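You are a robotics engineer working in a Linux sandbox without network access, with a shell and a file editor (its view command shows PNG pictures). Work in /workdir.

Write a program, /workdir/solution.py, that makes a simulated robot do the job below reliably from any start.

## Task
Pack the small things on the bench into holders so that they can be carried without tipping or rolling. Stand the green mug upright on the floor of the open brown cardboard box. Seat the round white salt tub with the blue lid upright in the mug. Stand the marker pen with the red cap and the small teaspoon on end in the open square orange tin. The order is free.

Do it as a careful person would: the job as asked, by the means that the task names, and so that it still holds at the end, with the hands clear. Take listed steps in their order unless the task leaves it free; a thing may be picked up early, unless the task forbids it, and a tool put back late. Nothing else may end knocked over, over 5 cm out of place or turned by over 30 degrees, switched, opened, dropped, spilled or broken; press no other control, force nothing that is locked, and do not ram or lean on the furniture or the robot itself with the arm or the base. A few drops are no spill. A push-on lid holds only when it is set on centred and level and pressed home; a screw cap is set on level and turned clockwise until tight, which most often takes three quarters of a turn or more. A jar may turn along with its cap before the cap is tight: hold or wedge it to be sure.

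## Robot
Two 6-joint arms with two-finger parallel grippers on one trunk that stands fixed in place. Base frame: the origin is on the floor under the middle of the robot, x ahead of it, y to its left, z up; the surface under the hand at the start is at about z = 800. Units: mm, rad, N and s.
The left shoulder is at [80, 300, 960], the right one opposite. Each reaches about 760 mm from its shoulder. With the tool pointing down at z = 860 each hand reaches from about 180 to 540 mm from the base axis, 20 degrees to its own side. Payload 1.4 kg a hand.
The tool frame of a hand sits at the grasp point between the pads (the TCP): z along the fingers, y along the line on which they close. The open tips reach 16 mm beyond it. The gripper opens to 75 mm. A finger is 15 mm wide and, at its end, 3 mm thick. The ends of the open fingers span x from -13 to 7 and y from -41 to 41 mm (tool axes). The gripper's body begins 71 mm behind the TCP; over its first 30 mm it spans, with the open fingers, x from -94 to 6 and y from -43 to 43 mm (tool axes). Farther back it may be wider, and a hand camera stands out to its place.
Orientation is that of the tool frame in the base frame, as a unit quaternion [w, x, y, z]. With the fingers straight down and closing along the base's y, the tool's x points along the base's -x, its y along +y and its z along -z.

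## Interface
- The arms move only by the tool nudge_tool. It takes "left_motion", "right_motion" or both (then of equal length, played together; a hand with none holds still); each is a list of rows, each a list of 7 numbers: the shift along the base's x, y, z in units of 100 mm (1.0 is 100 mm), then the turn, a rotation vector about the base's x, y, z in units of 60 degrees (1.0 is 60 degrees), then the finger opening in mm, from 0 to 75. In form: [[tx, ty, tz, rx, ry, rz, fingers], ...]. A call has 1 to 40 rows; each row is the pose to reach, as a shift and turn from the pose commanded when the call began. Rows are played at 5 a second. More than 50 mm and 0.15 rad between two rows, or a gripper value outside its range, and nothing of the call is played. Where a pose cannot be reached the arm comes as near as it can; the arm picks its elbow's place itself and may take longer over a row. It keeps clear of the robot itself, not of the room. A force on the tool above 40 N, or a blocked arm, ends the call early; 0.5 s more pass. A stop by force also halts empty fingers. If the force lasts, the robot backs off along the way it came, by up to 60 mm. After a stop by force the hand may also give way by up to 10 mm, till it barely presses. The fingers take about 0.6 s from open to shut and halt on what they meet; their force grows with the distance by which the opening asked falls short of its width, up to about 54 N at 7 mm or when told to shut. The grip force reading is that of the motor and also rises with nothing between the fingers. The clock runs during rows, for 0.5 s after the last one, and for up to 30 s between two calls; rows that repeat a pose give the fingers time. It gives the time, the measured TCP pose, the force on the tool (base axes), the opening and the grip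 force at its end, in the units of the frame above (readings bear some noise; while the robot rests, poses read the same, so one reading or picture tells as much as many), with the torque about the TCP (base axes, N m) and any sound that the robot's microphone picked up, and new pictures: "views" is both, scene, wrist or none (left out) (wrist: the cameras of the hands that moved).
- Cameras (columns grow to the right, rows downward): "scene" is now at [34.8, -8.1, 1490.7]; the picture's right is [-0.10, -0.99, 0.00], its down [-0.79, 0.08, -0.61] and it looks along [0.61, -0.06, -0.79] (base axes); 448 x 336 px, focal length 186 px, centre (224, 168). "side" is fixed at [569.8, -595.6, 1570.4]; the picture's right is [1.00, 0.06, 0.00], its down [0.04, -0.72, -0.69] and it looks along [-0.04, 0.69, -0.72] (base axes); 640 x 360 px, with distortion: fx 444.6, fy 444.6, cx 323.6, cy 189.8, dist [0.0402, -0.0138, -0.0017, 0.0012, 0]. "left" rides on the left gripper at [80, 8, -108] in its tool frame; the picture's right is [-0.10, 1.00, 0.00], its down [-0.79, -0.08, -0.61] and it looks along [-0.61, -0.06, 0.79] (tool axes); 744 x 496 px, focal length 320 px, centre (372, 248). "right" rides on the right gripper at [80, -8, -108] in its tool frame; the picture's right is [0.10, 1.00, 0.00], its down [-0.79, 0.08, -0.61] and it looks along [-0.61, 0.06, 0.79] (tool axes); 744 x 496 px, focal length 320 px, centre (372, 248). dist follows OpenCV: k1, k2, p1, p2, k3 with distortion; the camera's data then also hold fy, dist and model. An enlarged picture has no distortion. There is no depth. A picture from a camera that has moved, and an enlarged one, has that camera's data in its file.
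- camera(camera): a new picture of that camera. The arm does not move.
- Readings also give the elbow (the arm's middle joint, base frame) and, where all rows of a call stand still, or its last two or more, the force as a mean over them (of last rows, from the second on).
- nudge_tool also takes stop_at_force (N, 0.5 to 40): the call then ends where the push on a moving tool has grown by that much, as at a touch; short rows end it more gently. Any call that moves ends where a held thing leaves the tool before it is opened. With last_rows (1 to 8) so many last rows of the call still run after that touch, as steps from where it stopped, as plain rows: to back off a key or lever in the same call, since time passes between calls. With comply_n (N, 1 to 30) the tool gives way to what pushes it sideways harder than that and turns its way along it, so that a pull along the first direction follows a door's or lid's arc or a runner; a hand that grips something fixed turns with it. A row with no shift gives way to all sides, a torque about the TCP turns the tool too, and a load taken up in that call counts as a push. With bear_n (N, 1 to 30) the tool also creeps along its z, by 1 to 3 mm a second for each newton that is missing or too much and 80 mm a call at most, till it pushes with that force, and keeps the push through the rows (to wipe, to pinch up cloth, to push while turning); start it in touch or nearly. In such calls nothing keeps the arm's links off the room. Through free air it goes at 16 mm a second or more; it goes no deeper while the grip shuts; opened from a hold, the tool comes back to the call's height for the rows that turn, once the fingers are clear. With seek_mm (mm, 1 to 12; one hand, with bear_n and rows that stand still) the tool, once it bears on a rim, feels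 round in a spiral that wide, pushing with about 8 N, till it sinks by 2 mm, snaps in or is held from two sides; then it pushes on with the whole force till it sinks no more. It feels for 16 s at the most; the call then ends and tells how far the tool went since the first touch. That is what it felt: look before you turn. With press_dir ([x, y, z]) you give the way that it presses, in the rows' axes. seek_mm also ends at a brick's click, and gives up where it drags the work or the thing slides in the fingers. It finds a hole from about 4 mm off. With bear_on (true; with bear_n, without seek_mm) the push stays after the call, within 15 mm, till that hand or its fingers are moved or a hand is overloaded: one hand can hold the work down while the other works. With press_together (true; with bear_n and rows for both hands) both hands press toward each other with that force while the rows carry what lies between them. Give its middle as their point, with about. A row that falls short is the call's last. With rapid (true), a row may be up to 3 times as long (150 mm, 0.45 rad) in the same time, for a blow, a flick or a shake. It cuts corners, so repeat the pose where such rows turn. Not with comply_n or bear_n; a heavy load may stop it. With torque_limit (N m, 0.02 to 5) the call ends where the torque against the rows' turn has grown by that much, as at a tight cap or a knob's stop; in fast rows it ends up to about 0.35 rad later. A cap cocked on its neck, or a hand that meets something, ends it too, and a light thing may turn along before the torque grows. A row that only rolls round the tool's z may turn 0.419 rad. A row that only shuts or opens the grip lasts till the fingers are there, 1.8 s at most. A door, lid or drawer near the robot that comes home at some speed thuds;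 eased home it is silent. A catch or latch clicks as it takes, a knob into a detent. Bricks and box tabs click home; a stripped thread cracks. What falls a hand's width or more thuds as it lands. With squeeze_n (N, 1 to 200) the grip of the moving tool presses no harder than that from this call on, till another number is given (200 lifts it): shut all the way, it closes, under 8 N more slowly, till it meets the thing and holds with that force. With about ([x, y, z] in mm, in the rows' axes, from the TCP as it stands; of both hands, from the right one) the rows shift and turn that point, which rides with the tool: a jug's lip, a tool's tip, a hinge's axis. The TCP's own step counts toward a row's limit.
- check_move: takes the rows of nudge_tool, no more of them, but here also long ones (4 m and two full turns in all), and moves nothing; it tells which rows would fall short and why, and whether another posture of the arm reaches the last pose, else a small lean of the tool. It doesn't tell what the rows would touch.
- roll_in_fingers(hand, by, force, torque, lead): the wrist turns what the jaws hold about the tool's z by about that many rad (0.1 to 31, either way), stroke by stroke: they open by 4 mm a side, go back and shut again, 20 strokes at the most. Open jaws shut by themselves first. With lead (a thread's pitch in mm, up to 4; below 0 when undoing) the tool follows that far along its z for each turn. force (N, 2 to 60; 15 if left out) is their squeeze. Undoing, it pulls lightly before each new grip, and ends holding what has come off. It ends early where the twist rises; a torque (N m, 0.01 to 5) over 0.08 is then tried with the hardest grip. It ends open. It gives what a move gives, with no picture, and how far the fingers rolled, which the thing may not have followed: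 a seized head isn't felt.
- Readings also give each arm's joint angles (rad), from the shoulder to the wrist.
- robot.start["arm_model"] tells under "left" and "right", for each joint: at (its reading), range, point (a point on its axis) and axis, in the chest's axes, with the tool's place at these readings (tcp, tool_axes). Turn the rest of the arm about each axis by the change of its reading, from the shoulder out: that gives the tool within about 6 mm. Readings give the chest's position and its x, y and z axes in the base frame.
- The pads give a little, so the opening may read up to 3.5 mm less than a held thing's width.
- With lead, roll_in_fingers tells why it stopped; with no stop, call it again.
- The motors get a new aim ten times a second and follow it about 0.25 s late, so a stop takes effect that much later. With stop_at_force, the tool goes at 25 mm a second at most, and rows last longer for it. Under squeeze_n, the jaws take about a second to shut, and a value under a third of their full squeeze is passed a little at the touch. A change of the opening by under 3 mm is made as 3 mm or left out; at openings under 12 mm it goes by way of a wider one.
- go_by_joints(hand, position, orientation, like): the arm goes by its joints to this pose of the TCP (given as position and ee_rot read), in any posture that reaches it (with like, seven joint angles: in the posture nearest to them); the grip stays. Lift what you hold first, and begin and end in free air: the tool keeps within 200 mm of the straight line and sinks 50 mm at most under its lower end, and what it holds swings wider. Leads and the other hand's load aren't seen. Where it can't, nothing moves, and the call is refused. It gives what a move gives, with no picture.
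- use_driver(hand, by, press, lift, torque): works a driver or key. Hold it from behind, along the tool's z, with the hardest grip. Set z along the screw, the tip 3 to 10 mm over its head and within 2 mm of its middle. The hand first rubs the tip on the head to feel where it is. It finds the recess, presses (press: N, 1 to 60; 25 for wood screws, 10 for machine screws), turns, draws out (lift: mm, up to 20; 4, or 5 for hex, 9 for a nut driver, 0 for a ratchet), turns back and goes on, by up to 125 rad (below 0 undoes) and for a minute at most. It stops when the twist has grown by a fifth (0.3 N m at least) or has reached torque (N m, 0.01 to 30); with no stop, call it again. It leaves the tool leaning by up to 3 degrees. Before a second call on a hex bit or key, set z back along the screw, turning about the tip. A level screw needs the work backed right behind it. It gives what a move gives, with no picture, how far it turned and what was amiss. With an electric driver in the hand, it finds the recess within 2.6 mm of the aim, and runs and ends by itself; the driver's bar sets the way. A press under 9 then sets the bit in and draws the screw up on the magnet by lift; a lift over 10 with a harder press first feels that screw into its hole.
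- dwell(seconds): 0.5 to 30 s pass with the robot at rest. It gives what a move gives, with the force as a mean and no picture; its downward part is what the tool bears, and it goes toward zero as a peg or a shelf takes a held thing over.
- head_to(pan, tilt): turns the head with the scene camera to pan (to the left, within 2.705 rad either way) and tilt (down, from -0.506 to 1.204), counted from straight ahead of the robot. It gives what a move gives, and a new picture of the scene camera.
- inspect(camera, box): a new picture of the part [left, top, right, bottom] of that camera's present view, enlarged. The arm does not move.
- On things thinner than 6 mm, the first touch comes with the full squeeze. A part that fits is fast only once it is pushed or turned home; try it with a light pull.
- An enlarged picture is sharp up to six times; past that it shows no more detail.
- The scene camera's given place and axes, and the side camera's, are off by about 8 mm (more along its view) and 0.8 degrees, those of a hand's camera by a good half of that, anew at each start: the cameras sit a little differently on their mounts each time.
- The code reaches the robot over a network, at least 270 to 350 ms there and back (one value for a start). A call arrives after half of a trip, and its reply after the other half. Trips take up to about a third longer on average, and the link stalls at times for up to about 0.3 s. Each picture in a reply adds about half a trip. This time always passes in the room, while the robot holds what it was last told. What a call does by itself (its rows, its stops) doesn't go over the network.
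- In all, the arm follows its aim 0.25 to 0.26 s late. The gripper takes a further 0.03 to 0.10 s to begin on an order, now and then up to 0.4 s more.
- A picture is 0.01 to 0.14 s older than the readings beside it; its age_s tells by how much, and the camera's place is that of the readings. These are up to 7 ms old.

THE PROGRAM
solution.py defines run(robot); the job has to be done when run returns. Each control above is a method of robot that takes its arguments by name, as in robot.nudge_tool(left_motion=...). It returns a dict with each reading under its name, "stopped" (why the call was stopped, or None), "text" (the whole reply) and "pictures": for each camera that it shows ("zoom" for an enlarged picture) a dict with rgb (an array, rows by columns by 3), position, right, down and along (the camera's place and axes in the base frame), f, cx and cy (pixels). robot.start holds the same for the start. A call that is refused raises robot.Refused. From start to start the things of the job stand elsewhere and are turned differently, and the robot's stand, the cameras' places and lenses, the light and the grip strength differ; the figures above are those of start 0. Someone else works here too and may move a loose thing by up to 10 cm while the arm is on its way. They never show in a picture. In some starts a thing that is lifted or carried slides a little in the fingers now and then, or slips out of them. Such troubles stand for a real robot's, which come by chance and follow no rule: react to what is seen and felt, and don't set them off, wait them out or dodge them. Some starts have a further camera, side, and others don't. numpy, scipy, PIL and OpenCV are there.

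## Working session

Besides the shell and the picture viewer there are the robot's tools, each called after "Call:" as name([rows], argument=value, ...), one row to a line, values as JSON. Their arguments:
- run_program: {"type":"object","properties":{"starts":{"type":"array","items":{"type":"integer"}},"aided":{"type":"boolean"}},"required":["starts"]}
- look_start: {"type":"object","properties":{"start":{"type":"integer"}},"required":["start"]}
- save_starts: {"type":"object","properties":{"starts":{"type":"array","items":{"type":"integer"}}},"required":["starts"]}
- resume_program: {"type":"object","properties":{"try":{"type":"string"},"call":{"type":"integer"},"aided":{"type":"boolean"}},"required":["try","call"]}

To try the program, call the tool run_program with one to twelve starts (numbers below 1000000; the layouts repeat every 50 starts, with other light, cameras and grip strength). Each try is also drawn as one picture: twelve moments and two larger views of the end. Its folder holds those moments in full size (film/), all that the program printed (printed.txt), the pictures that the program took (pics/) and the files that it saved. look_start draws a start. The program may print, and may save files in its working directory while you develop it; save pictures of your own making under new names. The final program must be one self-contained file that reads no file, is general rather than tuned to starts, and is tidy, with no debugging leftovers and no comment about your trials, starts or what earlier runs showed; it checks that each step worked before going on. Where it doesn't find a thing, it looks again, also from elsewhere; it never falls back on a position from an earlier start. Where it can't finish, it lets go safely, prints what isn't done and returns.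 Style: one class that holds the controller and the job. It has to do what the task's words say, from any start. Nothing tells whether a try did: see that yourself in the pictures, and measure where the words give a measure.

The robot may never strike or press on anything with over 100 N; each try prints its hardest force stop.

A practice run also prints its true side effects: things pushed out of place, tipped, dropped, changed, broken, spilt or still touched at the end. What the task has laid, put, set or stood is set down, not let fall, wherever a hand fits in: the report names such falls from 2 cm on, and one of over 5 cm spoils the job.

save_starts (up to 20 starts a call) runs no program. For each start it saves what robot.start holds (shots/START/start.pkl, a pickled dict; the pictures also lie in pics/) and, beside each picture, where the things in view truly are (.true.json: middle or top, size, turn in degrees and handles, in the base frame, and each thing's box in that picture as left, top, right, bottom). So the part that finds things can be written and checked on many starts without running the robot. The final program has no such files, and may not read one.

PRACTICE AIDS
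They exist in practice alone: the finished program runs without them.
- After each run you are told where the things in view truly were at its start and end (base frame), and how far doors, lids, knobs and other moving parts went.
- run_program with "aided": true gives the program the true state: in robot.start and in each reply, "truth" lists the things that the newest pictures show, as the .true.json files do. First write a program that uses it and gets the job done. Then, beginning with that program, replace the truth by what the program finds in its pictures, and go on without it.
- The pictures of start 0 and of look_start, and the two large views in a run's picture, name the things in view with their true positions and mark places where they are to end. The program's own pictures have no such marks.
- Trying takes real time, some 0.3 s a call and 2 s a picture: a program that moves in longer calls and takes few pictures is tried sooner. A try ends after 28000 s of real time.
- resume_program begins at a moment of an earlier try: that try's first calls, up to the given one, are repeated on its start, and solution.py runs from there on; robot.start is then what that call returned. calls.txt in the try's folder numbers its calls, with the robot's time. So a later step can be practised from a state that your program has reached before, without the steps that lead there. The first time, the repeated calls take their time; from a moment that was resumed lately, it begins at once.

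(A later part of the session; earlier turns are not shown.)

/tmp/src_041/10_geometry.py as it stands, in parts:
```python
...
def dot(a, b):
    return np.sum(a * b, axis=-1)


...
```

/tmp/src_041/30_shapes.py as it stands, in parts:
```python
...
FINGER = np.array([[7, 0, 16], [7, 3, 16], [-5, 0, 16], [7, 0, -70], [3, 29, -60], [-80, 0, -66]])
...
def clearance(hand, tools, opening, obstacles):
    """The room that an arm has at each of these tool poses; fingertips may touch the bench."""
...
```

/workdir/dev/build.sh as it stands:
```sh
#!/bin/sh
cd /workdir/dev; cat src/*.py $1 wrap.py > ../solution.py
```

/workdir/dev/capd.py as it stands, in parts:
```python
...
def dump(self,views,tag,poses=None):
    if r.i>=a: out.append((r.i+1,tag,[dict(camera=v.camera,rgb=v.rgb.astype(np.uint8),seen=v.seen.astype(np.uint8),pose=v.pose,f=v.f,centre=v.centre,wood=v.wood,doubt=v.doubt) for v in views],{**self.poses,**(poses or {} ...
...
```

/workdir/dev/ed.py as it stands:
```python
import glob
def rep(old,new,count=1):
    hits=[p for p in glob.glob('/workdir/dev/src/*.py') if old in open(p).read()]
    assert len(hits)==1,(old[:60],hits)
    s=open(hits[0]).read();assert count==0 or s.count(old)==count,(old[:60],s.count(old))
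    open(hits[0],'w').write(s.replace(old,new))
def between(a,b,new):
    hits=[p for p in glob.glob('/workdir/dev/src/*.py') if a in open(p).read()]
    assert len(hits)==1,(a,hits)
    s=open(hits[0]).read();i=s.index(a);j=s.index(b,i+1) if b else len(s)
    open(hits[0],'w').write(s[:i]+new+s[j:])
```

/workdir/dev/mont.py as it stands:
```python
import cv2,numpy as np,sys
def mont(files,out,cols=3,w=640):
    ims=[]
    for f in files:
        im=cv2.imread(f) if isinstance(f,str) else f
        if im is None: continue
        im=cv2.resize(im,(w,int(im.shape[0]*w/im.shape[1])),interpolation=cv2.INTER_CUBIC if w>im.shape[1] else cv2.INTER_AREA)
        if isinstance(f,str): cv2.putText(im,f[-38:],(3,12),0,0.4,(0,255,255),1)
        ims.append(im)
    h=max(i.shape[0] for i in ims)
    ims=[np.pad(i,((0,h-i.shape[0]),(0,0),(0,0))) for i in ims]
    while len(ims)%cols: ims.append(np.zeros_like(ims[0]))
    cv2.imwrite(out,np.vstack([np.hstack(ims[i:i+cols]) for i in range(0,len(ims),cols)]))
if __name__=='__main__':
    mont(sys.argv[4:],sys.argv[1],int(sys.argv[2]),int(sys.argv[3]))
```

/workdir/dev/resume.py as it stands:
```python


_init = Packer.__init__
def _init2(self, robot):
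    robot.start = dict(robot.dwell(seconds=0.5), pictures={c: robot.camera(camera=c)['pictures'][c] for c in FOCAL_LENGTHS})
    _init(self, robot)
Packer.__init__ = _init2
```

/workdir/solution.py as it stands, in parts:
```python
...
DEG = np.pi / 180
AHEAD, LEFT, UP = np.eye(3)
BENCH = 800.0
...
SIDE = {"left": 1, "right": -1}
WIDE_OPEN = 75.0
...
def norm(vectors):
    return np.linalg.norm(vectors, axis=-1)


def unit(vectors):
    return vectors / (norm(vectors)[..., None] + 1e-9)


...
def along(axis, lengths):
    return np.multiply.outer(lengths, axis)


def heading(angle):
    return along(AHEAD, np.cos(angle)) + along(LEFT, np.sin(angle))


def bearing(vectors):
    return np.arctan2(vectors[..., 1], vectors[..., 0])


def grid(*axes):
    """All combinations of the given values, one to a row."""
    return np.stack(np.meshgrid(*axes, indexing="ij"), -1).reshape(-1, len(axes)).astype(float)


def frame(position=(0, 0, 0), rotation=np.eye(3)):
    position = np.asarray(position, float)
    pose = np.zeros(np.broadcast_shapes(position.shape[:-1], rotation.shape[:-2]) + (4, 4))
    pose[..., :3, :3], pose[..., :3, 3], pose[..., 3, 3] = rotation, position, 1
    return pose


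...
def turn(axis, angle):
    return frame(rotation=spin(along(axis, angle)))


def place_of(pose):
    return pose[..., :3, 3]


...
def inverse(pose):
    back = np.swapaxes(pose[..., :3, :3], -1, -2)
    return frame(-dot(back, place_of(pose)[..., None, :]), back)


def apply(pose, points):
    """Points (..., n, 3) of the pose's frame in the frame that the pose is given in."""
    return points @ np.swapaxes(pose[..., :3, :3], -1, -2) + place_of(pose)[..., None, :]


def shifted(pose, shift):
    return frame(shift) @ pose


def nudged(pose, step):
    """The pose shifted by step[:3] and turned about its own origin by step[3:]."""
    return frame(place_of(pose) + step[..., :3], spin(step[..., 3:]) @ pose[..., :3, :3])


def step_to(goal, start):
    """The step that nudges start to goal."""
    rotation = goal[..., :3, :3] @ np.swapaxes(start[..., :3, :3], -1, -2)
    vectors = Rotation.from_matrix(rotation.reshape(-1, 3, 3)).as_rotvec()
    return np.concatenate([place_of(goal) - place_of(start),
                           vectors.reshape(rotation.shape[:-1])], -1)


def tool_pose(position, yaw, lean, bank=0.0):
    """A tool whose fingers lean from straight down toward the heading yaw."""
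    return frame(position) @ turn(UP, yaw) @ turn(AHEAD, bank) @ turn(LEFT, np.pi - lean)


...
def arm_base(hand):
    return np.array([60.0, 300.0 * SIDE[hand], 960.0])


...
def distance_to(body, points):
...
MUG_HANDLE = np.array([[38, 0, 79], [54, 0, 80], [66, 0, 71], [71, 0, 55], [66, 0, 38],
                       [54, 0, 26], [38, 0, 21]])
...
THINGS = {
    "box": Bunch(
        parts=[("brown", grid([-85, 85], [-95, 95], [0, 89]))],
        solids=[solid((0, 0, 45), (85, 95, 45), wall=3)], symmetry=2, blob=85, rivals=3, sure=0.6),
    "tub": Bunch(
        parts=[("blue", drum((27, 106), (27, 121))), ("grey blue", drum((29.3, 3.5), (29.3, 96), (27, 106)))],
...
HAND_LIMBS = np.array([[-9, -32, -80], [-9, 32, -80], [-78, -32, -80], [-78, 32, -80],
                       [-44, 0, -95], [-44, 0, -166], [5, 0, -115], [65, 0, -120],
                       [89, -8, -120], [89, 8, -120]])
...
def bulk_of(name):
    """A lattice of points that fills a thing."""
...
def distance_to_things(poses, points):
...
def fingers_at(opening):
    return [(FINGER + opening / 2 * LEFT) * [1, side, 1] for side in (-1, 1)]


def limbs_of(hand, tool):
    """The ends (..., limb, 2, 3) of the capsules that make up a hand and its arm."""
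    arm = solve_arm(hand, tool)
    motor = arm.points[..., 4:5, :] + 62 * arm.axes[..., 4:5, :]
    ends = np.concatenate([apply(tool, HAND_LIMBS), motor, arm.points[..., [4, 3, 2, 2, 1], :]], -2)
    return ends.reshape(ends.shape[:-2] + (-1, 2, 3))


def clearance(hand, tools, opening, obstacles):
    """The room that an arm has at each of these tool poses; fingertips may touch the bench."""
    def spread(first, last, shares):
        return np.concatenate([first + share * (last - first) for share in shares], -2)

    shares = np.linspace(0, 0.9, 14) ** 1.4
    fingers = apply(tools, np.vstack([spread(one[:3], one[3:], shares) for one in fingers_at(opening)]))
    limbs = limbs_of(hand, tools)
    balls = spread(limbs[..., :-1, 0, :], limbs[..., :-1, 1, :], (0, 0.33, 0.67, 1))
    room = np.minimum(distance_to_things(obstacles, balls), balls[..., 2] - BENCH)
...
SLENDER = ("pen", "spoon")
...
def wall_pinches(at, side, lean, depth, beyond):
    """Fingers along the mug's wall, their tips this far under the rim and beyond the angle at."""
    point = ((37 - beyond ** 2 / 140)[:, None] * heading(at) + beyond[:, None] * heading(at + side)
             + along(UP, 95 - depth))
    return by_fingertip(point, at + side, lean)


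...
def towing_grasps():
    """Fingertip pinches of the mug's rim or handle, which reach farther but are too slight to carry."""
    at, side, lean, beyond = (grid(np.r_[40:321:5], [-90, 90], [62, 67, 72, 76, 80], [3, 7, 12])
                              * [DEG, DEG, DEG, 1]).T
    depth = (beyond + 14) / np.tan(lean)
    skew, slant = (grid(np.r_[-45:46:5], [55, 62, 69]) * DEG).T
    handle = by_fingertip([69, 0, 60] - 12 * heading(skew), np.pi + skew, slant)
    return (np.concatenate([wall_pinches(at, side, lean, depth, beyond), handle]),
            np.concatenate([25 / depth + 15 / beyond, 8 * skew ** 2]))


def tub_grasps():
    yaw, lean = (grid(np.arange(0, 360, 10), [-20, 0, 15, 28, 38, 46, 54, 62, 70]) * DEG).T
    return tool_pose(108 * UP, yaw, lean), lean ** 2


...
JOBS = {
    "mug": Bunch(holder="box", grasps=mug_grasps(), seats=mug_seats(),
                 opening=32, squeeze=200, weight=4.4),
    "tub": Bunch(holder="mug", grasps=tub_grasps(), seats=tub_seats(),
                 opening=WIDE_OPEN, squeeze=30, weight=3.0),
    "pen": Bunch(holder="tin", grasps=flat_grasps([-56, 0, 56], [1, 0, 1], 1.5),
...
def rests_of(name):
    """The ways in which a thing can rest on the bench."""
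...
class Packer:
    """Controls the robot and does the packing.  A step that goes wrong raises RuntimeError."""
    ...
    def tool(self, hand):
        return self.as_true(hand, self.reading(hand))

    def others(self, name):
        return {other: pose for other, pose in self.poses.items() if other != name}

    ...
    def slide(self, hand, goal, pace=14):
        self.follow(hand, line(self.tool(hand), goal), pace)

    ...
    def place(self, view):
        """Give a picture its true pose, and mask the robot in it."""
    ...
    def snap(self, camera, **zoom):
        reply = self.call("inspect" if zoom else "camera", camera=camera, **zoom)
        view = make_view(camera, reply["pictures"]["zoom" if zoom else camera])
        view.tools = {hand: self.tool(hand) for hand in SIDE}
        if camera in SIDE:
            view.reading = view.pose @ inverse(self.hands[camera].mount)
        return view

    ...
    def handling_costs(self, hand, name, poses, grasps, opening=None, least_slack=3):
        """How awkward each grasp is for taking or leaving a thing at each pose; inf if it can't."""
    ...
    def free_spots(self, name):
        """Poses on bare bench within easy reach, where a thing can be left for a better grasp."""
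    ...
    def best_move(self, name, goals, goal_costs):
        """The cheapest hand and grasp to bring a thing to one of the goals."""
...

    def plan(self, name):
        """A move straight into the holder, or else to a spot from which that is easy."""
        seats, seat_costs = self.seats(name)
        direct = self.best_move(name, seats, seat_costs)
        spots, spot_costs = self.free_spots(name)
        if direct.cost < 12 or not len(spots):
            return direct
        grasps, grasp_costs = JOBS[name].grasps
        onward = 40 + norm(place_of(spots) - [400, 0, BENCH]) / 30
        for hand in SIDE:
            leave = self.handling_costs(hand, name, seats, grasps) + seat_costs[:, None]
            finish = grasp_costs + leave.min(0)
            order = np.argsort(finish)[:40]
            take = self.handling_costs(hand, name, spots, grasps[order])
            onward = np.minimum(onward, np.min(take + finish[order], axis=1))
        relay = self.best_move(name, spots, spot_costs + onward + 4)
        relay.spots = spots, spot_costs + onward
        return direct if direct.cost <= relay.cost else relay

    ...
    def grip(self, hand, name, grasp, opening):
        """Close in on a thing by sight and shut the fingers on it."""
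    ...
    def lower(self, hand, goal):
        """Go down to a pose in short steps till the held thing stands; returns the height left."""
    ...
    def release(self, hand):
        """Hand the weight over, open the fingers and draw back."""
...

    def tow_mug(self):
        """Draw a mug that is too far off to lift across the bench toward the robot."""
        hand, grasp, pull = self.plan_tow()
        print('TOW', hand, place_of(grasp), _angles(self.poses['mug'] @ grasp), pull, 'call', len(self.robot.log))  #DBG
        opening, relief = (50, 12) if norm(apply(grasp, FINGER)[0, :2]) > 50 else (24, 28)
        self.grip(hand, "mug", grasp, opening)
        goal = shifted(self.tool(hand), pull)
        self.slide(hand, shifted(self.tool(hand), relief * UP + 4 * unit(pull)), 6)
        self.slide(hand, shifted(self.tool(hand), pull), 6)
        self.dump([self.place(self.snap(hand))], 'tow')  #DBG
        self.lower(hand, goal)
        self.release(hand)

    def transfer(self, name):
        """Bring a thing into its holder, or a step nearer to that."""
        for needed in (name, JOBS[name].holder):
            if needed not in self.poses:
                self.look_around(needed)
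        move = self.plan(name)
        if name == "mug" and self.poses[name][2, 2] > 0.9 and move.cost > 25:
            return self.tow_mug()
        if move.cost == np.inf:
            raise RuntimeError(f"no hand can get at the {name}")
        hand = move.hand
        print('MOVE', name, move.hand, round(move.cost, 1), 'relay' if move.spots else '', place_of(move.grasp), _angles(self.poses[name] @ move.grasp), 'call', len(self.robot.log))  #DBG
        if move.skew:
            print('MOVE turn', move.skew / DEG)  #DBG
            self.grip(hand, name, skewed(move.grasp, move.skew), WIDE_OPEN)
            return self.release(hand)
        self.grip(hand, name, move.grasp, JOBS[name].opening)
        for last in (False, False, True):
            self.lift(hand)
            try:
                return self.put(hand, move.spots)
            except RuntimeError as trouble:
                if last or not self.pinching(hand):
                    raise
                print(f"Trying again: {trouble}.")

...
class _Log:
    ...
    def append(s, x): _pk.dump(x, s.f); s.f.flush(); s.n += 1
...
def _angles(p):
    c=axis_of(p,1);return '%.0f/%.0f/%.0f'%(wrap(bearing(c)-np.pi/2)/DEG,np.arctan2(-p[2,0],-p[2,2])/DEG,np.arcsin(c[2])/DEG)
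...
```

```bash
cd /workdir/dev && python - <<'E'
from ed import *
rep('''    def spread(first, last, shares):
        return np.concatenate([first + share * (last - first) for share in shares], -2)

    shares = np.linspace(0, 0.9, 14) ** 1.4
    fingers = apply(tools, np.vstack([spread(one[:3], one[3:], shares) for one in fingers_at(opening)]))
    limbs = limbs_of(hand, tools)
    balls = spread(''','''    fingers, limbs = apply(tools, finger_points(opening)), limbs_of(hand, tools)
    balls = between(''')
rep('''def limbs_of(hand, tool):''','''def between(first, last, shares):
    return np.concatenate([first + share * (last - first) for share in shares], -2)


def finger_points(opening):
    shares = np.linspace(0, 0.9, 14) ** 1.4
    return np.vstack([between(one[:3], one[3:], shares) for one in fingers_at(opening)])


def limbs_of(hand, tool):''')
between('''    return (np.concatenate([wall_pinches(at, side, lean, depth, beyond), handle]),''','''def tub_grasps''',
'''    rim = wall_pinches(at, side, lean, depth, beyond)
    return [Bunch(grasps=rim, costs=25 / depth + 15 / beyond, opening=24, relief=28),
            Bunch(grasps=handle, costs=8 * skew ** 2, opening=50, relief=12)]


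def turning_grasps(name, pose):
    """Pinches from above, across a lying tub or across the handle of a lying mug."""
    bar, opening = (MUG_HANDLE, 28) if name == "mug" else (along(UP, [0, 40, 80, 120]), WIDE_OPEN)
    index, flip, lean, bank = grid(range(len(bar) - 1), [0, 180], np.r_[-30:61:10], [-20, 0, 20]).T
    first, last = (apply(pose, bar)[index.astype(int) + end] for end in (0, 1))
    tools = tool_pose((first + last) / 2, bearing(last - first) + flip * DEG, lean * DEG, bank * DEG)
    tools = tools @ frame(-8 * UP)
    too_low = np.maximum(BENCH + 1 - apply(tools, finger_points(opening))[..., 2].min(1), 0)
    grasps = inverse(pose) @ shifted(tools, along(UP, too_low))
    fingers, body = apply(grasps, finger_points(opening)), THINGS[name].solids[0]
    free = ((distance_to(body, fingers).min(1) > 2) & (norm(fingers[:, :, None] - bar).min((1, 2)) > 10)
            & (distance_to(body, apply(grasps, HAND_LIMBS)).min(1) > 28))
    return [Bunch(grasps=grasps[free], costs=((lean / 40) ** 2 + too_low)[free], opening=opening, relief=8)]


''')
between('''    def plan(self, name):''',None,'''    def onward_costs(self, name, spots, goals, goal_costs, most=None):
        """How awkward it is to bring a thing on to a goal from each spot, by its most suitable grasps."""
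        grasps, grasp_costs = JOBS[name].grasps
        onward = 40 + norm(place_of(spots) - [400, 0, BENCH]) / 30
        for hand in SIDE:
            leave = self.handling_costs(hand, name, goals, grasps) + goal_costs[:, None]
            finish = grasp_costs + leave.min(0)
            order = np.argsort(finish)[:most]
            take = self.handling_costs(hand, name, spots, grasps[order])
            onward = np.minimum(onward, np.min(take + finish[order], axis=1))
        return onward

    def plan(self, name):
        """A move straight into the holder, or else to a spot from which that is easy."""
        seats = self.seats(name)
        direct = self.best_move(name, *seats)
        spots, costs = self.free_spots(name)
        if direct.cost < 12 or not len(spots):
            return direct
        costs = costs + self.onward_costs(name, spots, *seats, most=40)
        relay = self.best_move(name, spots, costs + 4)
        relay.spots = spots, costs
        return direct if direct.cost <= relay.cost else relay

    def plan_tow(self, name):
        """The hand, grasp and pull that bring a round thing nearer; a lying one is also turned."""
        pose, options = self.poses[name], []
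        lying, middle = pose[2, 2] < 0.9, apply(pose, bulk_of(name)).mean(0)
        swerve, length, swing = (grid(np.r_[-45:46:15] * (1 + lying), [45, 65, 85, 105],
                                      np.r_[-90:91:30] if lying else [0]) * [DEG, 1, DEG]).T
        for hand in SIDE:
            pulls = length[:, None] * heading(bearing(arm_base(hand) - middle) + swerve)
            end_costs = -length * np.cos(swerve) / 10
            for share in (0.25, 0.5, 1):
                ends = frame(middle + share * pulls) @ turn(UP, share * swing) @ shifted(pose, -middle)
                room = distance_to_things(self.others(name), apply(ends, bulk_of(name))).min(1)
                end_costs += np.maximum(25 * share ** 2 - room, 0)
            if lying:
                end_costs += 2 * swing ** 2 + self.onward_costs(name, ends, *self.free_spots(name))
            for kind in turning_grasps(name, pose) if lying else towing_grasps():
                take = kind.costs + self.handling_costs(hand, name, pose[None], kind.grasps, kind.opening, -6)[0]
                order = np.argsort(take)[:4000 // len(ends)]
                grasps = kind.grasps[order]
                costs = (take[order] + self.handling_costs(hand, name, ends, grasps, kind.opening)
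                         + end_costs[:, None])
                end, best = np.unravel_index(costs.argmin(), costs.shape)
                options.append(Bunch(cost=costs.min(), hand=hand, kind=kind, grasp=grasps[best],
                                     step=step_to(ends[end] @ grasps[best], pose @ grasps[best])))
        return min(options, key=lambda option: option.cost)
''')
between('''    def tow_mug(self):''','''    def transfer(''','''    def tow(self, name, move):
        """Draw a thing that cannot be lifted as it is across the bench."""
        hand, step = move.hand, move.step
        print('TOW', name, hand, round(move.cost, 1), place_of(move.grasp), _angles(self.poses[name] @ move.grasp), step * [1, 1, 1, 57, 57, 57], 'call', len(self.robot.log))  #DBG
        self.grip(hand, name, move.grasp, move.kind.opening)
        goal = nudged(self.tool(hand), step)
        self.slide(hand, shifted(self.tool(hand), move.kind.relief * UP + 4 * unit(step[:3])), 6)
        self.slide(hand, nudged(self.tool(hand), step), 6)
        self.dump([self.place(self.snap(hand))], 'tow')  #DBG
        self.lower(hand, goal)
        self.release(hand)

''')
rep('''        move = self.plan(name)
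        if name == "mug" and self.poses[name][2, 2] > 0.9 and move.cost > 25:
            return self.tow_mug()
''','''        move, lying = self.plan(name), name not in SLENDER and self.poses[name][2, 2] < 0.9
        if move.cost > 55 and lying or move.cost > 25 and name == "mug" and not lying:
            tow = self.plan_tow(name)
            if tow.cost < np.inf:
                return self.tow(name, tow)
''')
E
./build.sh && cat > feast.py <<'E'
import sys,time;sys.path.insert(0,'/workdir')
from solution import *
from solution import _angles
j=Packer.__new__(Packer);j.random=np.random.default_rng(0);j.hands={h:Bunch(model=None,misses=[]) for h in SIDE}
n=sys.argv[1]
spots=(frame(grid(np.arange(330,600,60),np.arange(-300,301,100),[BENCH]))[:,None]@turn(UP,np.arange(0,360,30)*DEG)).reshape(-1,4,4)
j.free_spots=lambda n:(spots,np.zeros(len(spots)))
mid=THINGS[n].solids[0].centre[2]
np.set_printoptions(precision=0,suppress=True)
for x in (480,560,620,680,720):
  for yaw in map(int,sys.argv[2:]):
    P=frame([x,-60,0])@turn(UP,yaw*DEG)@frame(-mid*AHEAD)@rests_of(n)[1];j.poses={n:P};t=time.time()
    m=j.plan_tow(n)
    print(x,yaw,len(turning_grasps(n,P)[0].grasps),m.hand,round(m.cost,1),place_of(m.grasp),_angles(P@m.grasp),m.step*[1,1,1,57,57,57],'%.0fs'%(time.time()-t),flush=True)
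E
python feast.py mug -40 0 40; python feast.py tub 0 60 180
```

```text
480 -40 23 right 1.8 [ 65. -14.  46.] 125/0/-20 [-104.  -31.    0.   -0.   -0.  -30.] 1s
480 0 23 right 2.9 [ 65. -14.  46.] -15/0/20 [-131.  -24.    0.    0.    0.  -60.] 1s
480 40 23 right 8.8 [ 65. -15.  59.] 56/40/20 [-84. -26.   0.  -0.   0.  30.] 1s
560 -40 23 right 3.7 [ 65. -14.  46.] 125/0/-20 [-108.   -1.    0.   -0.   -0.  -60.] 1s
560 0 23 right 9.0 [ 65. -15.  60.] 16/30/20 [-150.   24.    0.   -0.   -0.  -60.] 1s
560 40 23 left inf [ 65. -13.  60.] -124/-30/-20 [-39.  26.   0.   0.   0. -90.] 1s
620 -40 23 right 4.2 [ 65. -14.  46.] 125/0/-20 [-110.    3.    0.   -0.   -0.  -60.] 1s
620 0 23 right 14.2 [ 65. -15.  59.] 16/40/20 [-121.  -47.    0.   -0.   -0.  -90.] 1s
620 40 23 left inf [ 65. -13.  60.] -124/-30/-20 [-41.  27.   0.   0.   0. -90.] 1s
680 -40 23 right 14.6 [ 65. -15.  60.] -24/30/20 [-93. -42.   0.  -0.   0. -60.] 1s
680 0 23 left inf [ 65. -13.  60.] -164/-30/-20 [-34.  73.   0.  -0.  -0. -90.] 1s
680 40 23 left inf [ 65. -13.  60.] -124/-30/-20 [-43.  28.   0.   0.   0. -90.] 1s
720 -40 23 right 25.1 [ 65. -15.  59.] -24/40/20 [-117.  -18.    0.   -0.    0.  -30.] 1s
720 0 23 left inf [ 65. -13.  60.] -164/-30/-20 [-35.  73.   0.  -0.  -0. -90.] 1s
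720 40 23 left inf [ 65. -13.  60.] -124/-30/-20 [-44.  29.   0.   0.   0. -90.] 1s
480 0 174 right -5.0 [-8.  0. 57.] 0/20/0 [-89. -55.   0.  -0.   0.  60.] 1s
480 60 174 right -7.1 [-8.  0. 57.] 60/20/0 [-91. -52.   0.   0.   0.   0.] 1s
480 180 174 right -6.4 [ -8.   0. 101.] 0/10/0 [-86. -32.   0.   0.   0. -30.] 1s
560 0 174 right -4.0 [-7.  0. 16.] 0/30/0 [-72. -84.   0.   0.  -0.  60.] 1s
560 60 174 right -6.1 [-7.  0. 16.] 60/30/0 [-95. -45.   0.   0.   0.   0.] 1s
560 180 174 right -6.0 [ -8.   0. 103.] 0/20/0 [-89. -25.   0.  -0.  -0. -30.] 1s
620 0 174 right -0.5 [-7. -2. 16.] 0/30/20 [-84.  53.   0.  -0.   0. -60.] 1s
620 60 174 right 0.3 [-7.  2. 16.] 60/30/-20 [-59.  10.   0.  -0.   0.  60.] 1s
620 180 174 right -4.5 [ -6.   0. 105.] 0/40/0 [-98. -10.   0.  -0.   0.  30.] 1s
680 0 174 right 38.2 [-5.  0. 14.] 0/50/0 [-98. -38.   0.   0.   0.   0.] 1s
680 60 174 right 2.1 [-6.  2. 15.] 60/40/-20 [-81.   9.   0.   0.   0.  30.] 1s
680 180 174 right -2.1 [ -6.   2. 105.] 0/40/20 [-97.  -6.   0.   0.  -0.  30.] 1s
720 0 174 right 42.0 [-5. -2. 14.] 0/50/20 [-99. -36.   0.   0.   0.   0.] 1s
720 60 174 right 6.3 [-5.  2. 14.] 60/50/-20 [-80.  11.   0.   0.   0.  30.] 1s
720 180 174 right 5.8 [ -5.   2. 106.] 0/50/20 [-96.  -4.   0.   0.   0.  30.] 1s
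```

```bash
cd /workdir/dev && cp /tmp/src_041/30_shapes.py src/ && python - <<'E'
from ed import *
between('''def turning_grasps''','''def tub_grasps''',
'''def turning_grasps(hand, name, pose):
    """Pinches across a lying mug or tub; on the mug the fingertips stop short of its full width."""
    yaw, lean, flip, height = (grid(np.r_[:360:12], np.r_[25:156:13], [0, 180], [25, 50, 75])
                               * [DEG, DEG, DEG, 1]).T
    tools = tool_pose(along(UP, height), yaw, lean) @ turn(UP, flip)
    beyond = dot(apply(tools, FINGER[:3]), heading(yaw)[:, None]).max(1, keepdims=True)
    grasps = shifted(tools, ((-11 if name == "mug" else 10) - beyond) * heading(yaw))
    free = clearance(hand, pose @ grasps, WIDE_OPEN, {name: pose}) > 0
    return [Bunch(grasps=grasps[free], costs=2 * np.cos(lean[free]) ** 2, opening=WIDE_OPEN, relief=5)]


''')
rep('turning_grasps(name, pose) if lying','turning_grasps(hand, name, pose) if lying')
E
./build.sh; sed -i "s/turning_grasps(n,P)/turning_grasps('right',n,P)/; s/for x in (480,560,620,680,720)/for x in (480,600,680,740,780)/" feast.py; python feast.py mug -40 0 40 90; python feast.py tub 0 60 120 180
```

```text
480 -40 437 left -6.0 [ -9. -26.  50.] -40/39/9 [-74.  64.   0.   0.  -0. -30.] 1s
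480 0 437 left -4.3 [-19. -21.  25.] 0/26/-15 [-44.  77.   0.   0.   0. -60.] 1s
480 40 449 right -6.1 [-14. -25.  50.] 40/26/-3 [-100.  -57.    0.   -0.   -0.   30.] 1s
480 90 455 right -6.4 [-18. -20.  25.] 90/0/-15 [-77. -60.   0.  -0.   0.  30.] 1s
600 -40 437 right -1.9 [ -3. -28.  50.] -40/26/21 [-95. -45.   0.   0.   0. -30.] 1s
600 0 437 right 0.8 [ -9. -26.  25.] 0/39/9 [-98. -67.   0.  -0.   0.  60.] 1s
600 40 452 right -4.3 [-19. -21.  25.] 40/39/-15 [-95. -58.   0.   0.  -0.  30.] 1s
600 90 455 right -2.0 [-18. -20.  25.] -90/-26/15 [-81. -51.   0.  -0.   0.  30.] 1s
680 -40 437 left 18.0 [ -7. -23.  25.] -40/65/9 [-91.   4.   0.   0.  -0. -30.] 1s
680 0 437 right 14.5 [ -8. -25.  25.] 0/52/9 [-104.   -9.    0.   -0.   -0.   60.] 1s
680 40 452 right 3.1 [-18. -20.  25.] 40/52/-15 [-101.    1.    0.    0.   -0.   30.] 1s
680 90 455 right 8.6 [-26. -11.  25.] 90/13/-39 [-84.  14.   0.   0.   0.   0.] 1s
740 -40 437 left inf [-26.   0.  25.] 140/52/63 [ 60. -17.   0.  -0.   0. -90.] 1s
740 0 437 right 44.5 [ -7. -23.  25.] 0/65/9 [-104.   -6.    0.   -0.   -0.   60.] 1s
740 40 452 right 24.0 [-24. -11.  25.] 40/52/-39 [-90. -74.   0.   0.   0.  60.] 1s
740 90 455 right 22.7 [-28.  -6.  25.] 90/26/-51 [-103.   20.    0.    0.    0.    0.] 1s
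780 -40 437 left inf [-26.   0.  25.] 140/52/63 [ 59. -17.   0.  -0.   0. -90.] 1s
780 0 437 left inf [-26.   0.  25.] -180/52/63 [ 87.  21.   0.  -0.  -0. -90.] 1s
780 40 452 right 57.8 [-22. -10.  25.] 40/65/-39 [-92. -17.   0.   0.  -0.  60.] 1s
780 90 455 right 43.5 [-27.   0.  25.] -90/-0/63 [-82. -51.   0.  -0.   0.  30.] 1s
480 0 248 right -6.6 [-7. -1. 50.] 0/13/12 [-90. -46.   0.  -0.   0. -30.] 1s
480 60 248 right -7.0 [-7.  1. 50.] 60/13/-12 [-91. -52.   0.   0.   0.   0.] 1s
480 120 248 right -6.8 [-6.  1. 25.] -60/-0/12 [-91. -52.   0.   0.   0.   0.] 1s
480 180 248 right -6.4 [-7.  1. 25.] 0/13/12 [-97. -70.   0.  -0.   0. -30.] 1s
600 0 248 right -2.3 [-7.  0. 25.] 0/39/0 [-86. -20.   0.   0.  -0.  60.] 1s
600 60 248 right -4.6 [-7.  1. 50.] 60/39/-12 [-104.   11.    0.    0.    0.    0.] 1s
600 120 248 right -4.4 [-7.  3. 50.] -60/13/24 [-96. -43.   0.   0.   0.   0.] 1s
600 180 248 right -4.1 [-7.  1. 50.] 0/39/12 [-98. -48.   0.   0.   0. -30.] 1s
680 0 248 right 20.5 [-5.  0. 25.] 0/52/0 [-68. -20.   0.   0.   0.  90.] 1s
680 60 248 right 2.8 [-6.  3. 25.] 60/39/-24 [-64.  60.   0.   0.  -0.  30.] 1s
680 120 248 right 11.2 [-5.  4. 75.] 120/-13/-36 [-66. -82.   0.   0.   0.   0.] 1s
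680 180 248 right 0.0 [-5.  0. 75.] 0/52/-0 [-102.    9.    0.   -0.   -0.   30.] 1s
740 0 248 right 56.9 [-5. -2. 25.] 0/52/24 [-99. -35.   0.   0.   0.   0.] 1s
740 60 248 right 26.0 [-5.  2. 25.] 60/52/-24 [-86.  13.   0.   0.   0.  30.] 1s
740 120 248 left inf [-5.  0. 25.] -60/52/-0 [-28.  53.   0.  -0.   0. -90.] 1s
740 180 248 right 27.0 [-5.  2. 75.] 0/52/24 [-102.   27.    0.   -0.   -0.  -30.] 1s
780 0 248 left inf [-5.  0. 25.] -180/52/-0 [ 56.  76.   0.  -0.   0. -90.] 1s
780 60 248 left inf [-5.  0. 25.] -120/52/-0 [  7.  89.   0.   0.   0. -90.] 1s
780 120 248 left inf [-5.  0. 25.] -60/52/-0 [-29.  53.   0.  -0.   0. -90.] 1s
780 180 248 left inf [-5.  0. 25.] 0/52/-0 [-16.   4.   0.   0.  -0. -90.] 1s
```

```bash
cd /workdir/dev && cat only_mug.py; cat resume.py only_mug.py > /tmp/rm.py; ./build.sh /tmp/rm.py; sed -n 84,92p ../runs/041_start179/calls.txt | cut -c1-150; grep -n '!!' ../runs/039_start150/out.txt | head -3 | cut -c1-150
```

```text
for _n in ('tub','pen','spoon'): JOBS[_n].skip=True
_done=Packer.done
Packer.done=lambda s,n: _done(s,n) or n!='mug'
MOST_TRIES=3
84 127.5 s camera
85 131.6 s nudge_tool
86 134.4 s dwell
87 136.5 s nudge_tool
88 140.6 s nudge_tool
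89 140.9 s inspect
90 141.5 s inspect
91 142.0 s inspect
92 142.6 s inspect
35:!! 94 stopped in row 6 (right hand): the held thing left the tool; the commanded pose is now the measured one []
73:!! 158 stopped in row 5 (left hand): the held thing left the tool; the commanded pose is now the measured one []
126:!! 284 stopped in row 5 (right hand): the held thing left the tool; the commanded pose is now the measured one []
```

```bash
cd /workdir/dev && (cat resume.py; echo "del JOBS['pen'], JOBS['spoon']") > /tmp/rm.py; ./build.sh /tmp/rm.py; sed -n 94,99p ../runs/039_start150/calls.txt
```

```text
94 143.8 s nudge_tool
95 146.6 s dwell
96 148.6 s nudge_tool
97 153.5 s nudge_tool
98 153.8 s inspect
99 154.4 s inspect
```

Call:
resume_program(try="041_start179", call=88)

```text
start 179: the program ran to its end; ended at 516 s after 266 calls; force stops 0; side effects: none; picture: runs/042_start179/film.png
truly, at the start (base frame, mm): mug middle [580.0, -182.0, 847.0], turned 87.0 degrees; bag box top [641.0, 148.0, 804.0], turned -20.0 degrees; salt tub middle [404.0, 195.0, 861.0], turned -129.0 degrees; marker pen middle [344.0, 31.0, 809.0], turned -98.0 degrees; black tea tin middle [414.0, -121.0, 856.0], turned -179.0 degrees; teaspoon middle [420.0, -308.0, 807.0], turned 74.0 degrees; box for folded bags middle [641.0, 148.0, 845.0], turned -20.0 degrees; lid middle [780.0, -330.0, 809.0], turned -90.0 degrees; left packing bench drawer middle [623.0, 38.0, 672.0], slid to 0.0 (shut 0.0, open 620.0); flour scoop middle [760.0, -495.0, 821.0], turned 0.0 degrees; rubber stamp middle [630.0, -640.0, 839.0], turned -90.0 degrees
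truly, at the end (base frame, mm): mug middle [647.0, 161.0, 851.0], turned -38.0 degrees; bag box top [649.0, 173.0, 804.0], turned -25.0 degrees; salt tub middle [636.0, 172.0, 872.0], turned -106.0 degrees; marker pen middle [344.0, 31.0, 809.0], turned -98.0 degrees; black tea tin middle [414.0, -121.0, 856.0], turned -179.0 degrees; teaspoon middle [420.0, -308.0, 807.0], turned 74.0 degrees
truly, parts that move: left packing bench drawer slides from 0 (shut) to 620 (open) mm: 0 at the start, 0 to 0 on the way, 0 at the end
```

```bash
cd /workdir/dev && grep -v "^    lower\|^  locate" ../runs/042_start179/out.txt | cut -c1-170 | head -60; ls ../runs/042_start179/*.jpg | head -8;  python mont.py /tmp/m.png 3 500 $(ls ../runs/042_start179/*take*.jpg | head -4) ../runs/042_start179/*tow*.jpg
```

```text
!! 5 None ['left hand out of reach, approached as far as the arm can: row 3 (row 3: joint 4 at its end (1 is at the shoulder); short by 12.0 mm and 0.0 rad)']
!! 7 None ['right hand out of reach, approached as far as the arm can: row 4 (row 4: joint 4 at its end (1 is at the shoulder); short by 23.0 mm and 0.0 rad)']
heights [-1.7  9.5  3.9]
left mount [-0.2  2.5 -3.3] unmatched [array([ 626.6,  149.2, 1019.4])]
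park anchor True
right mount [ 1.  -1.4 -3.2] unmatched []
park anchor True
TOW mug right 10.2 [-22.8 -16.6  75. ] 109/13/-27 [-68.1 -74.9   0.    0.    0.   29.8] call 61
  take look [-0.1  0.6  1.6 -0.  -0.   0.9] 1.0 1.0 0.44
  take look [ 0.2 -2.   1.6 -0.   0.  -0. ] 1.0 1.0 0.57
  take look [ 0.4 -0.8  0.2  0.   0.  -0.3] 1.0 0.98 0.6
  take look [-0.6  1.5 -1.   0.   0.  -1. ] 0.84 0.86 0.63
  grip 72.0 50.8 [-0.1, 0.9, 1.9] [-0.2  0.9  0.2]
  unloaded [411.4  13.1 866.1]
MOVE mug right 15.1 relay [-27.2  23.   85.4] 139/-32/2 call 101
  take look [ 0.4  1.   2.2 -0.  -0.   0.6] 0.96 0.99 0.69
  take look [-0.1 -0.7  1.3 -0.   0.  -0.2] 0.87 0.84 0.76
  take look [-0.6  0.7  0.3  0.  -0.   0.1] 1.0 0.98 0.7
  take look [ 0.5  0.2 -0.1  0.   0.   0.2] 1.0 0.97 0.71
  grip 10.4 50.7 [0.6, 3.1, 1.2] [-1.8 -1.1 -4. ]
  in hand [-1.1 -2.   5.2 -2.6 -6.4 -3.9] 0.82 0.89 [np.float64(0.68)] 7.2
  put cost 4.962214373928139
  in hand [ 0.8 -0.9 -2.  -1.7 -2.4 -0.3] 0.92 0.93 [np.float64(0.09), np.float64(0.69), np.float64(0.69)] 7.2
  unloaded [580.  -33.6 885.4]
MOVE mug left 2.2  [  9.6 -34.8  86.6] -50/50/0 call 152
  take look [-1.7  1.   1.5  0.   0.  -0.5] 1.0 1.0 0.66
  take look [-0.4 -0.1 -0.   0.   0.  -0.2] 0.95 0.99 0.71
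  take look [ 0.5 -0.5 -0.4  0.   0.   0.1] 0.62 0.97 0.74
  take look [ 0.   0.9  1.1  0.   0.  -0. ] 1.0 1.0 0.71
  grip 8.8 51.2 [0.5, -0.8, 0.5] [-1.6 -1.5  3.5]
  in hand [-0.4  0.8  0.4  0.7 -2.8 -0.3] 1.0 0.99 [np.float64(0.62)] 8.6
  put cost 0.0007337782798846878
  holder [-0.5  0.1  0.   0.   0.   0.1] 0.92 [np.float64(0.5), np.float64(0.76)] [array([ 0., -0.]), array([1. , 0.6])]
  in hand [-2.   1.5  2.   3.  -2.1  1. ] 0.78 0.91 [np.float64(0.2), np.float64(0.86), np.float64(0.63)] 7.8
  unloaded [623.4 143.7 886.4]
MOVE tub left 6.2  [  0.   0. 108.] -36/70/0 call 214
  take look [0.6 0.2 2.7 0.  0.  0.1] 0.91 1.0 0.6
  take look [ 1.5 -1.5  0.6  0.   0.  -0.2] 0.73 0.96 0.7
  take look [-0.4  0.2 -0.7  0.   0.  -0.2] 0.58 1.0 0.69
  take look [ 0.5 -0.1 -0.2  0.   0.  -0.1] 0.59 1.0 0.71
  grip 56.4 30.5 [-1.9, 1.4, -0.4] [ 0.4 -0.4  0.7]
  in hand [ 0.1 -0.5 -0.1 -0.1  0.2  0.2] 0.57 1.0 [np.float64(0.49)] 56.4
  put cost 4.81244250452747
  holder [ 0.   0.1  0.   0.   0.  -0.2] 0.85 [np.float64(0.86), np.float64(0.46)] [array([ 0.1, -0.1]), array([1.6, 2.7])]
  in hand [ 0.5  0.2  0.7  0.1 -0.2 -0. ] 0.36 1.0 [np.float64(0.4), np.float64(0.51), np.float64(0.49)] 56.4
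  unloaded [630.5 174.  917.7]
All is packed.
cpu 57.491070878 MB 322
../runs/042_start179/v0063_take_right.jpg
../runs/042_start179/v0069_take_right.jpg
../runs/042_start179/v0073_take_right.jpg
../runs/042_start179/v0079_take_right.jpg
../runs/042_start179/v0086_tow_right.jpg
../runs/042_start179/v0103_take_right.jpg
../runs/042_start179/v0109_take_right.jpg
../runs/042_start179/v0113_take_right.jpg
```

View /tmp/m.png

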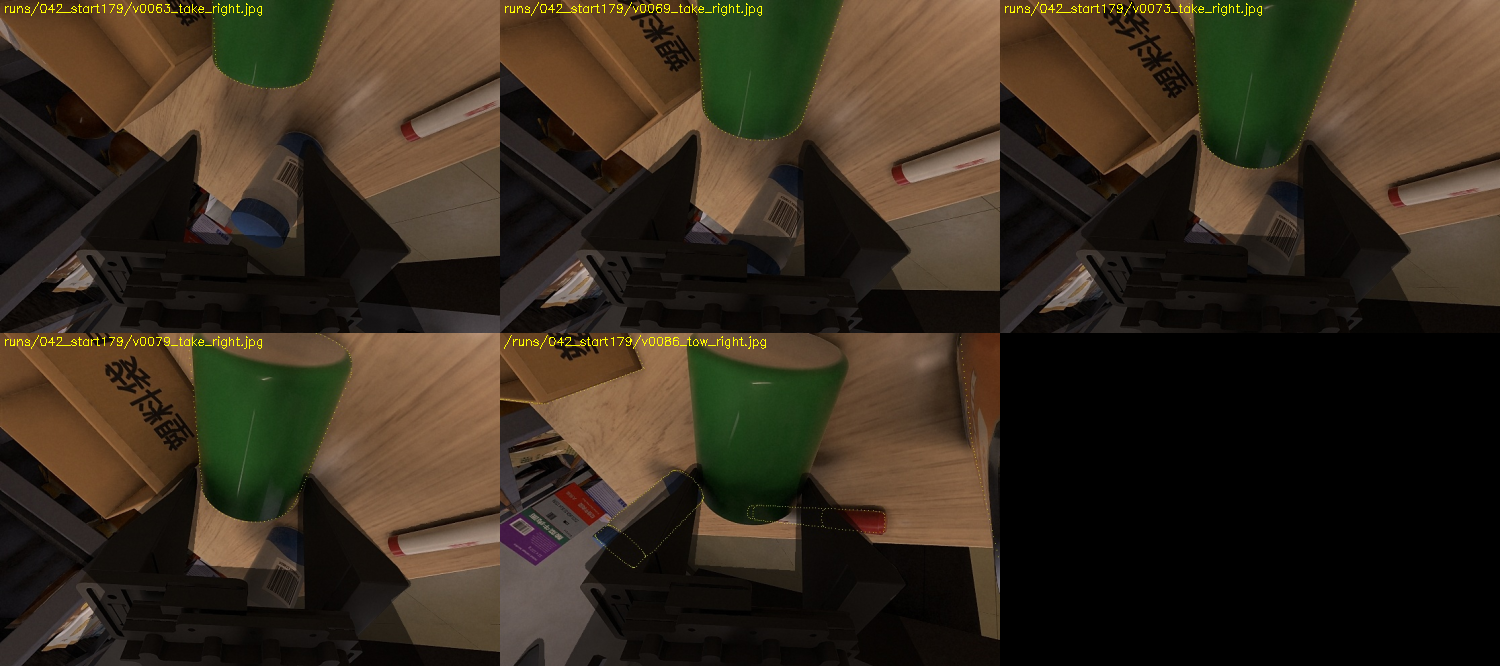

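Call:
resume_program(try="039_start150", call=97)

```text
start 150: the program ran to its end; ended at 233 s after 52 calls; force stops 0; side effects: mug tipped; mug was dropped, not set down; mug was let fall 8 cm into its place; picture: runs/043_start150/film.png
truly, at the start (base frame, mm): mug middle [713.0, -25.0, 847.0], turned 79.0 degrees; bag box top [719.0, 260.0, 804.0], turned -63.0 degrees; salt tub middle [417.0, 206.0, 861.0], turned 164.0 degrees; marker pen middle [508.0, 200.0, 809.0], turned 112.0 degrees; black tea tin middle [438.0, -27.0, 856.0], turned 5.0 degrees; teaspoon middle [620.0, -196.0, 807.0], turned -168.0 degrees; box for folded bags middle [719.0, 260.0, 845.0], turned -63.0 degrees; rubber stamp middle [680.0, -490.0, 839.0], turned -90.0 degrees; left packing bench drawer middle [673.0, 188.0, 672.0], slid to 0.0 (shut 0.0, open 620.0); flour scoop middle [810.0, -345.0, 821.0], turned 0.0 degrees; right packing bench drawer middle [673.0, -528.0, 672.0], slid to 0.0 (shut 0.0, open 620.0); ink pad middle [690.0, -620.0, 808.0], turned -90.0 degrees
truly, at the end (base frame, mm): mug middle [812.0, -25.0, 831.0], turned -18.0 degrees; bag box top [719.0, 260.0, 804.0], turned -63.0 degrees; salt tub middle [417.0, 206.0, 861.0], turned 164.0 degrees; marker pen middle [508.0, 200.0, 809.0], turned 112.0 degrees; black tea tin middle [468.0, -116.0, 856.0], turned 7.0 degrees; teaspoon middle [620.0, -196.0, 807.0], turned -168.0 degrees
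truly, parts that move: left packing bench drawer slides from 0 (shut) to 620 (open) mm: 0 at the start, 0 to 0 on the way, 0 at the end; right packing bench drawer slides from 0 (shut) to 620 (open) mm: 0 at the start, 0 to 0 on the way, 0 at the end
CRASH [name].holder in self.poses:
                                  ~~~~^^^^^^
KeyError: 'pen'
```

```bash
cd /workdir/dev && grep -v "^    lower\|^  locate [btps]\|take look" ../runs/043_start150/out.txt | cut -c1-170 | head -40
```

```text
!! 5 None ['left hand out of reach, approached as far as the arm can: row 3 (row 3: joint 4 at its end (1 is at the shoulder); short by 13.0 mm and 0.0 rad)']
!! 7 None ['right hand out of reach, approached as far as the arm can: row 3 (row 3: joint 4 at its end (1 is at the shoulder); short by 13.0 mm and 0.0 rad)']
  locate mug [(array([ 656. , -527.5,  800. ]), -45, np.float64(0.16), np.float64(1.0)), (array([ 656.3, -527.4,  800. ]), 135, np.float64(0.16), np.float64(1.0))]
  locate mug [(array([791.2, -57. , 839. ]), -18, np.float64(0.72), np.float64(1.0)), (array([791.1, -57. , 839. ]), -18, np.float64(0.72), np.float64(1.0))]
heights [0.5 2.1 5.9]
left mount [-1.5 -2.2 -5.1] unmatched []
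park anchor True
right mount [ 3.9 -2.4  1.1] unmatched []
park anchor True
  locate mug [(array([ 576.1, -649.7,  800. ]), -36, np.float64(0.2), np.float64(1.0)), (array([ 576. , -649.8,  800. ]), -50, np.float64(0.2), np.float64(1.0))]
  locate mug [(array([773.1, -57.3, 839. ]), -18, np.float64(0.7), np.float64(1.0)), (array([773.1, -57.3, 839. ]), -18, np.float64(0.7), np.float64(1.0))]
Traceback (most recent call last):
  File "solution.py", line 1642, in run
    try: _run(p)
         ~~~~^^^
  File "solution.py", line 1604, in run
    Packer(robot).run()
    ~~~~~~~~~~~~~~~~~^^
  File "solution.py", line 1587, in run
    ready = self.attempt(self.calibrate, times=2)
  File "solution.py", line 1579, in attempt
    step(*arguments)
    ~~~~^^^^^^^^^^^^
  File "solution.py", line 1161, in calibrate
    self.locate(THINGS, [self.overview])
    ~~~~~~~~~~~^^^^^^^^^^^^^^^^^^^^^^^^^
  File "solution.py", line 1217, in locate
    for batch in islice(self.guesses(name, views), None if thorough else 1):
                 ~~~~~~^^^^^^^^^^^^^^^^^^^^^^^^^^^^^^^^^^^^^^^^^^^^^^^^^^^^
  File "solution.py", line 1205, in guesses
    if name in ("tub", "pen") and JOBS[name].holder in self.poses:
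                                  ~~~~^^^^^^
KeyError: 'pen'
cpu 25.162593734 MB 304
```

```bash
cd /workdir/dev && ./build.sh; cat capt.py /tmp/t7.py replay.py
```

```text
# capture the packer's state at each loaded travel: capt.py RUN...
import sys,importlib.util,io,contextlib,os,copy
from replay import *
for run in sys.argv[1:]:
    d='/workdir/runs/'+run
    spec=importlib.util.spec_from_file_location('s',d+'/solution.py');S=importlib.util.module_from_spec(spec);spec.loader.exec_module(S)
    r=Fake(d,260);out=[];tr=S.Packer.travel
    def travel(self,hand,goal):
        if self.hands[hand].held: out.append(copy.deepcopy((r.i+1,hand,goal,self.hands,self.poses,{k:v for k,v in self.state.items() if k!='pictures'})))
        if self.hands[hand].held=='pen': raise End('pen')
        return tr(self,hand,goal)
    S.Packer.travel=travel;S.Packer.dump=lambda *a:None
    with contextlib.redirect_stdout(io.StringIO()):
        try: S.Packer(r).run()
        except End as e: pass
    pickle.dump(out,open(f'/tmp/capt_{run}.pkl','wb'));print(run,[o[0] for o in out])
from t1 import *
import glob
for f in sorted(glob.glob('/tmp/capt_*')):
  for i,hand,goal,hands,poses,state in pickle.load(open(f,'rb')):
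    j=Packer.__new__(Packer);j.hands,j.poses,j.state=hands,poses,state;st=hands[hand]
    if st.held=='pen' and len(sys.argv)<2: continue
    def follow(hand,path,pace):
        load=apply(path@inverse(st.grip),bulk_of(st.held));h=load[...,2].min(1)-BENCH
        c=clearance(hand,path,st.opening,poses);d=distance_to_things(poses,load).min(1)
        print(f[10:-4],st.held,'len %.0f'%norm(place_of(path[-1]-path[0])[:2]),'h',h[[0,7,16,24,32,40,48,57,65]].astype(int),'arm',int(c[0]),int(c.min()),int(c[-1]),'load',int(d[0]),int(d.min()),int(d[-1]))
    j.follow=follow;j.travel(hand,goal)
import pickle,cv2,numpy as np
def load_log(d):
    f=open(d+'/log.pkl','rb');o=[]
    try:
        while 1:o.append(pickle.load(f))
    except Exception:pass
    return o[0] if isinstance(o[0],list) else o
def unpack(o):
    o=dict(o)
    if o.get('pictures'):o['pictures']={c:dict(p,rgb=cv2.imdecode(p['rgb'],1) if p['rgb'].ndim<3 else p['rgb']) for c,p in o['pictures'].items()}
    return o
class End(BaseException):pass
class Fake:
    class Refused(Exception):pass
    def __init__(s,d,upto=10**9):
        s.log=load_log(d);s.start=unpack(s.log[0][2]);s.i=0;s.upto=upto
    def __getattr__(s,n):
        def f(**k):
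            s.i+=1
            if s.i>=min(len(s.log),s.upto) or s.log[s.i][0]!=n:raise End(f'{s.i} {n}')
            if isinstance(s.log[s.i][2],str):raise s.Refused(s.log[s.i][2])
            return unpack(s.log[s.i][2])
        return f
```

```bash
cd /workdir/dev && ls /tmp/capt_*; (python capt.py 041_start179 041_start152 & python capt.py 041_start153 041_start157; wait); cd /tmp && python t7.py
```

```text
041_start153 [184, 239]
041_start157 [162, 214]
041_start179 [85, 151]
041_start152 [117, 173, 234]
041_start152 mug len 197 h [ 26 107 112 117 122 127 131 135 115] arm 54 54 106 load 52 29 29
041_start152 tub len 324 h [ 31  31  61  87 109 126 138 145 125] arm 70 70 104 load 152 27 27
041_start153 mug len 360 h [ 38  87  97 105 113 120 125 130 114] arm 96 73 85 load 52 28 45
041_start153 tub len 200 h [ 31  94 109 121 128 132 131 125 125] arm 65 65 100 load 38 26 27
041_start157 mug len 234 h [34 34 44 50 54 54 51 42 42] arm 54 54 97 load 93 54 76
041_start157 mug len 585 h [ 32 154 147 141 134 128 121 114 114] arm 47 47 103 load 76 26 29
041_start179 mug len 171 h [34 34 34 37 41 46 53 59 42] arm 74 30 47 load 101 27 29ls: cannot access '/tmp/capt_*': No such file or directory
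```

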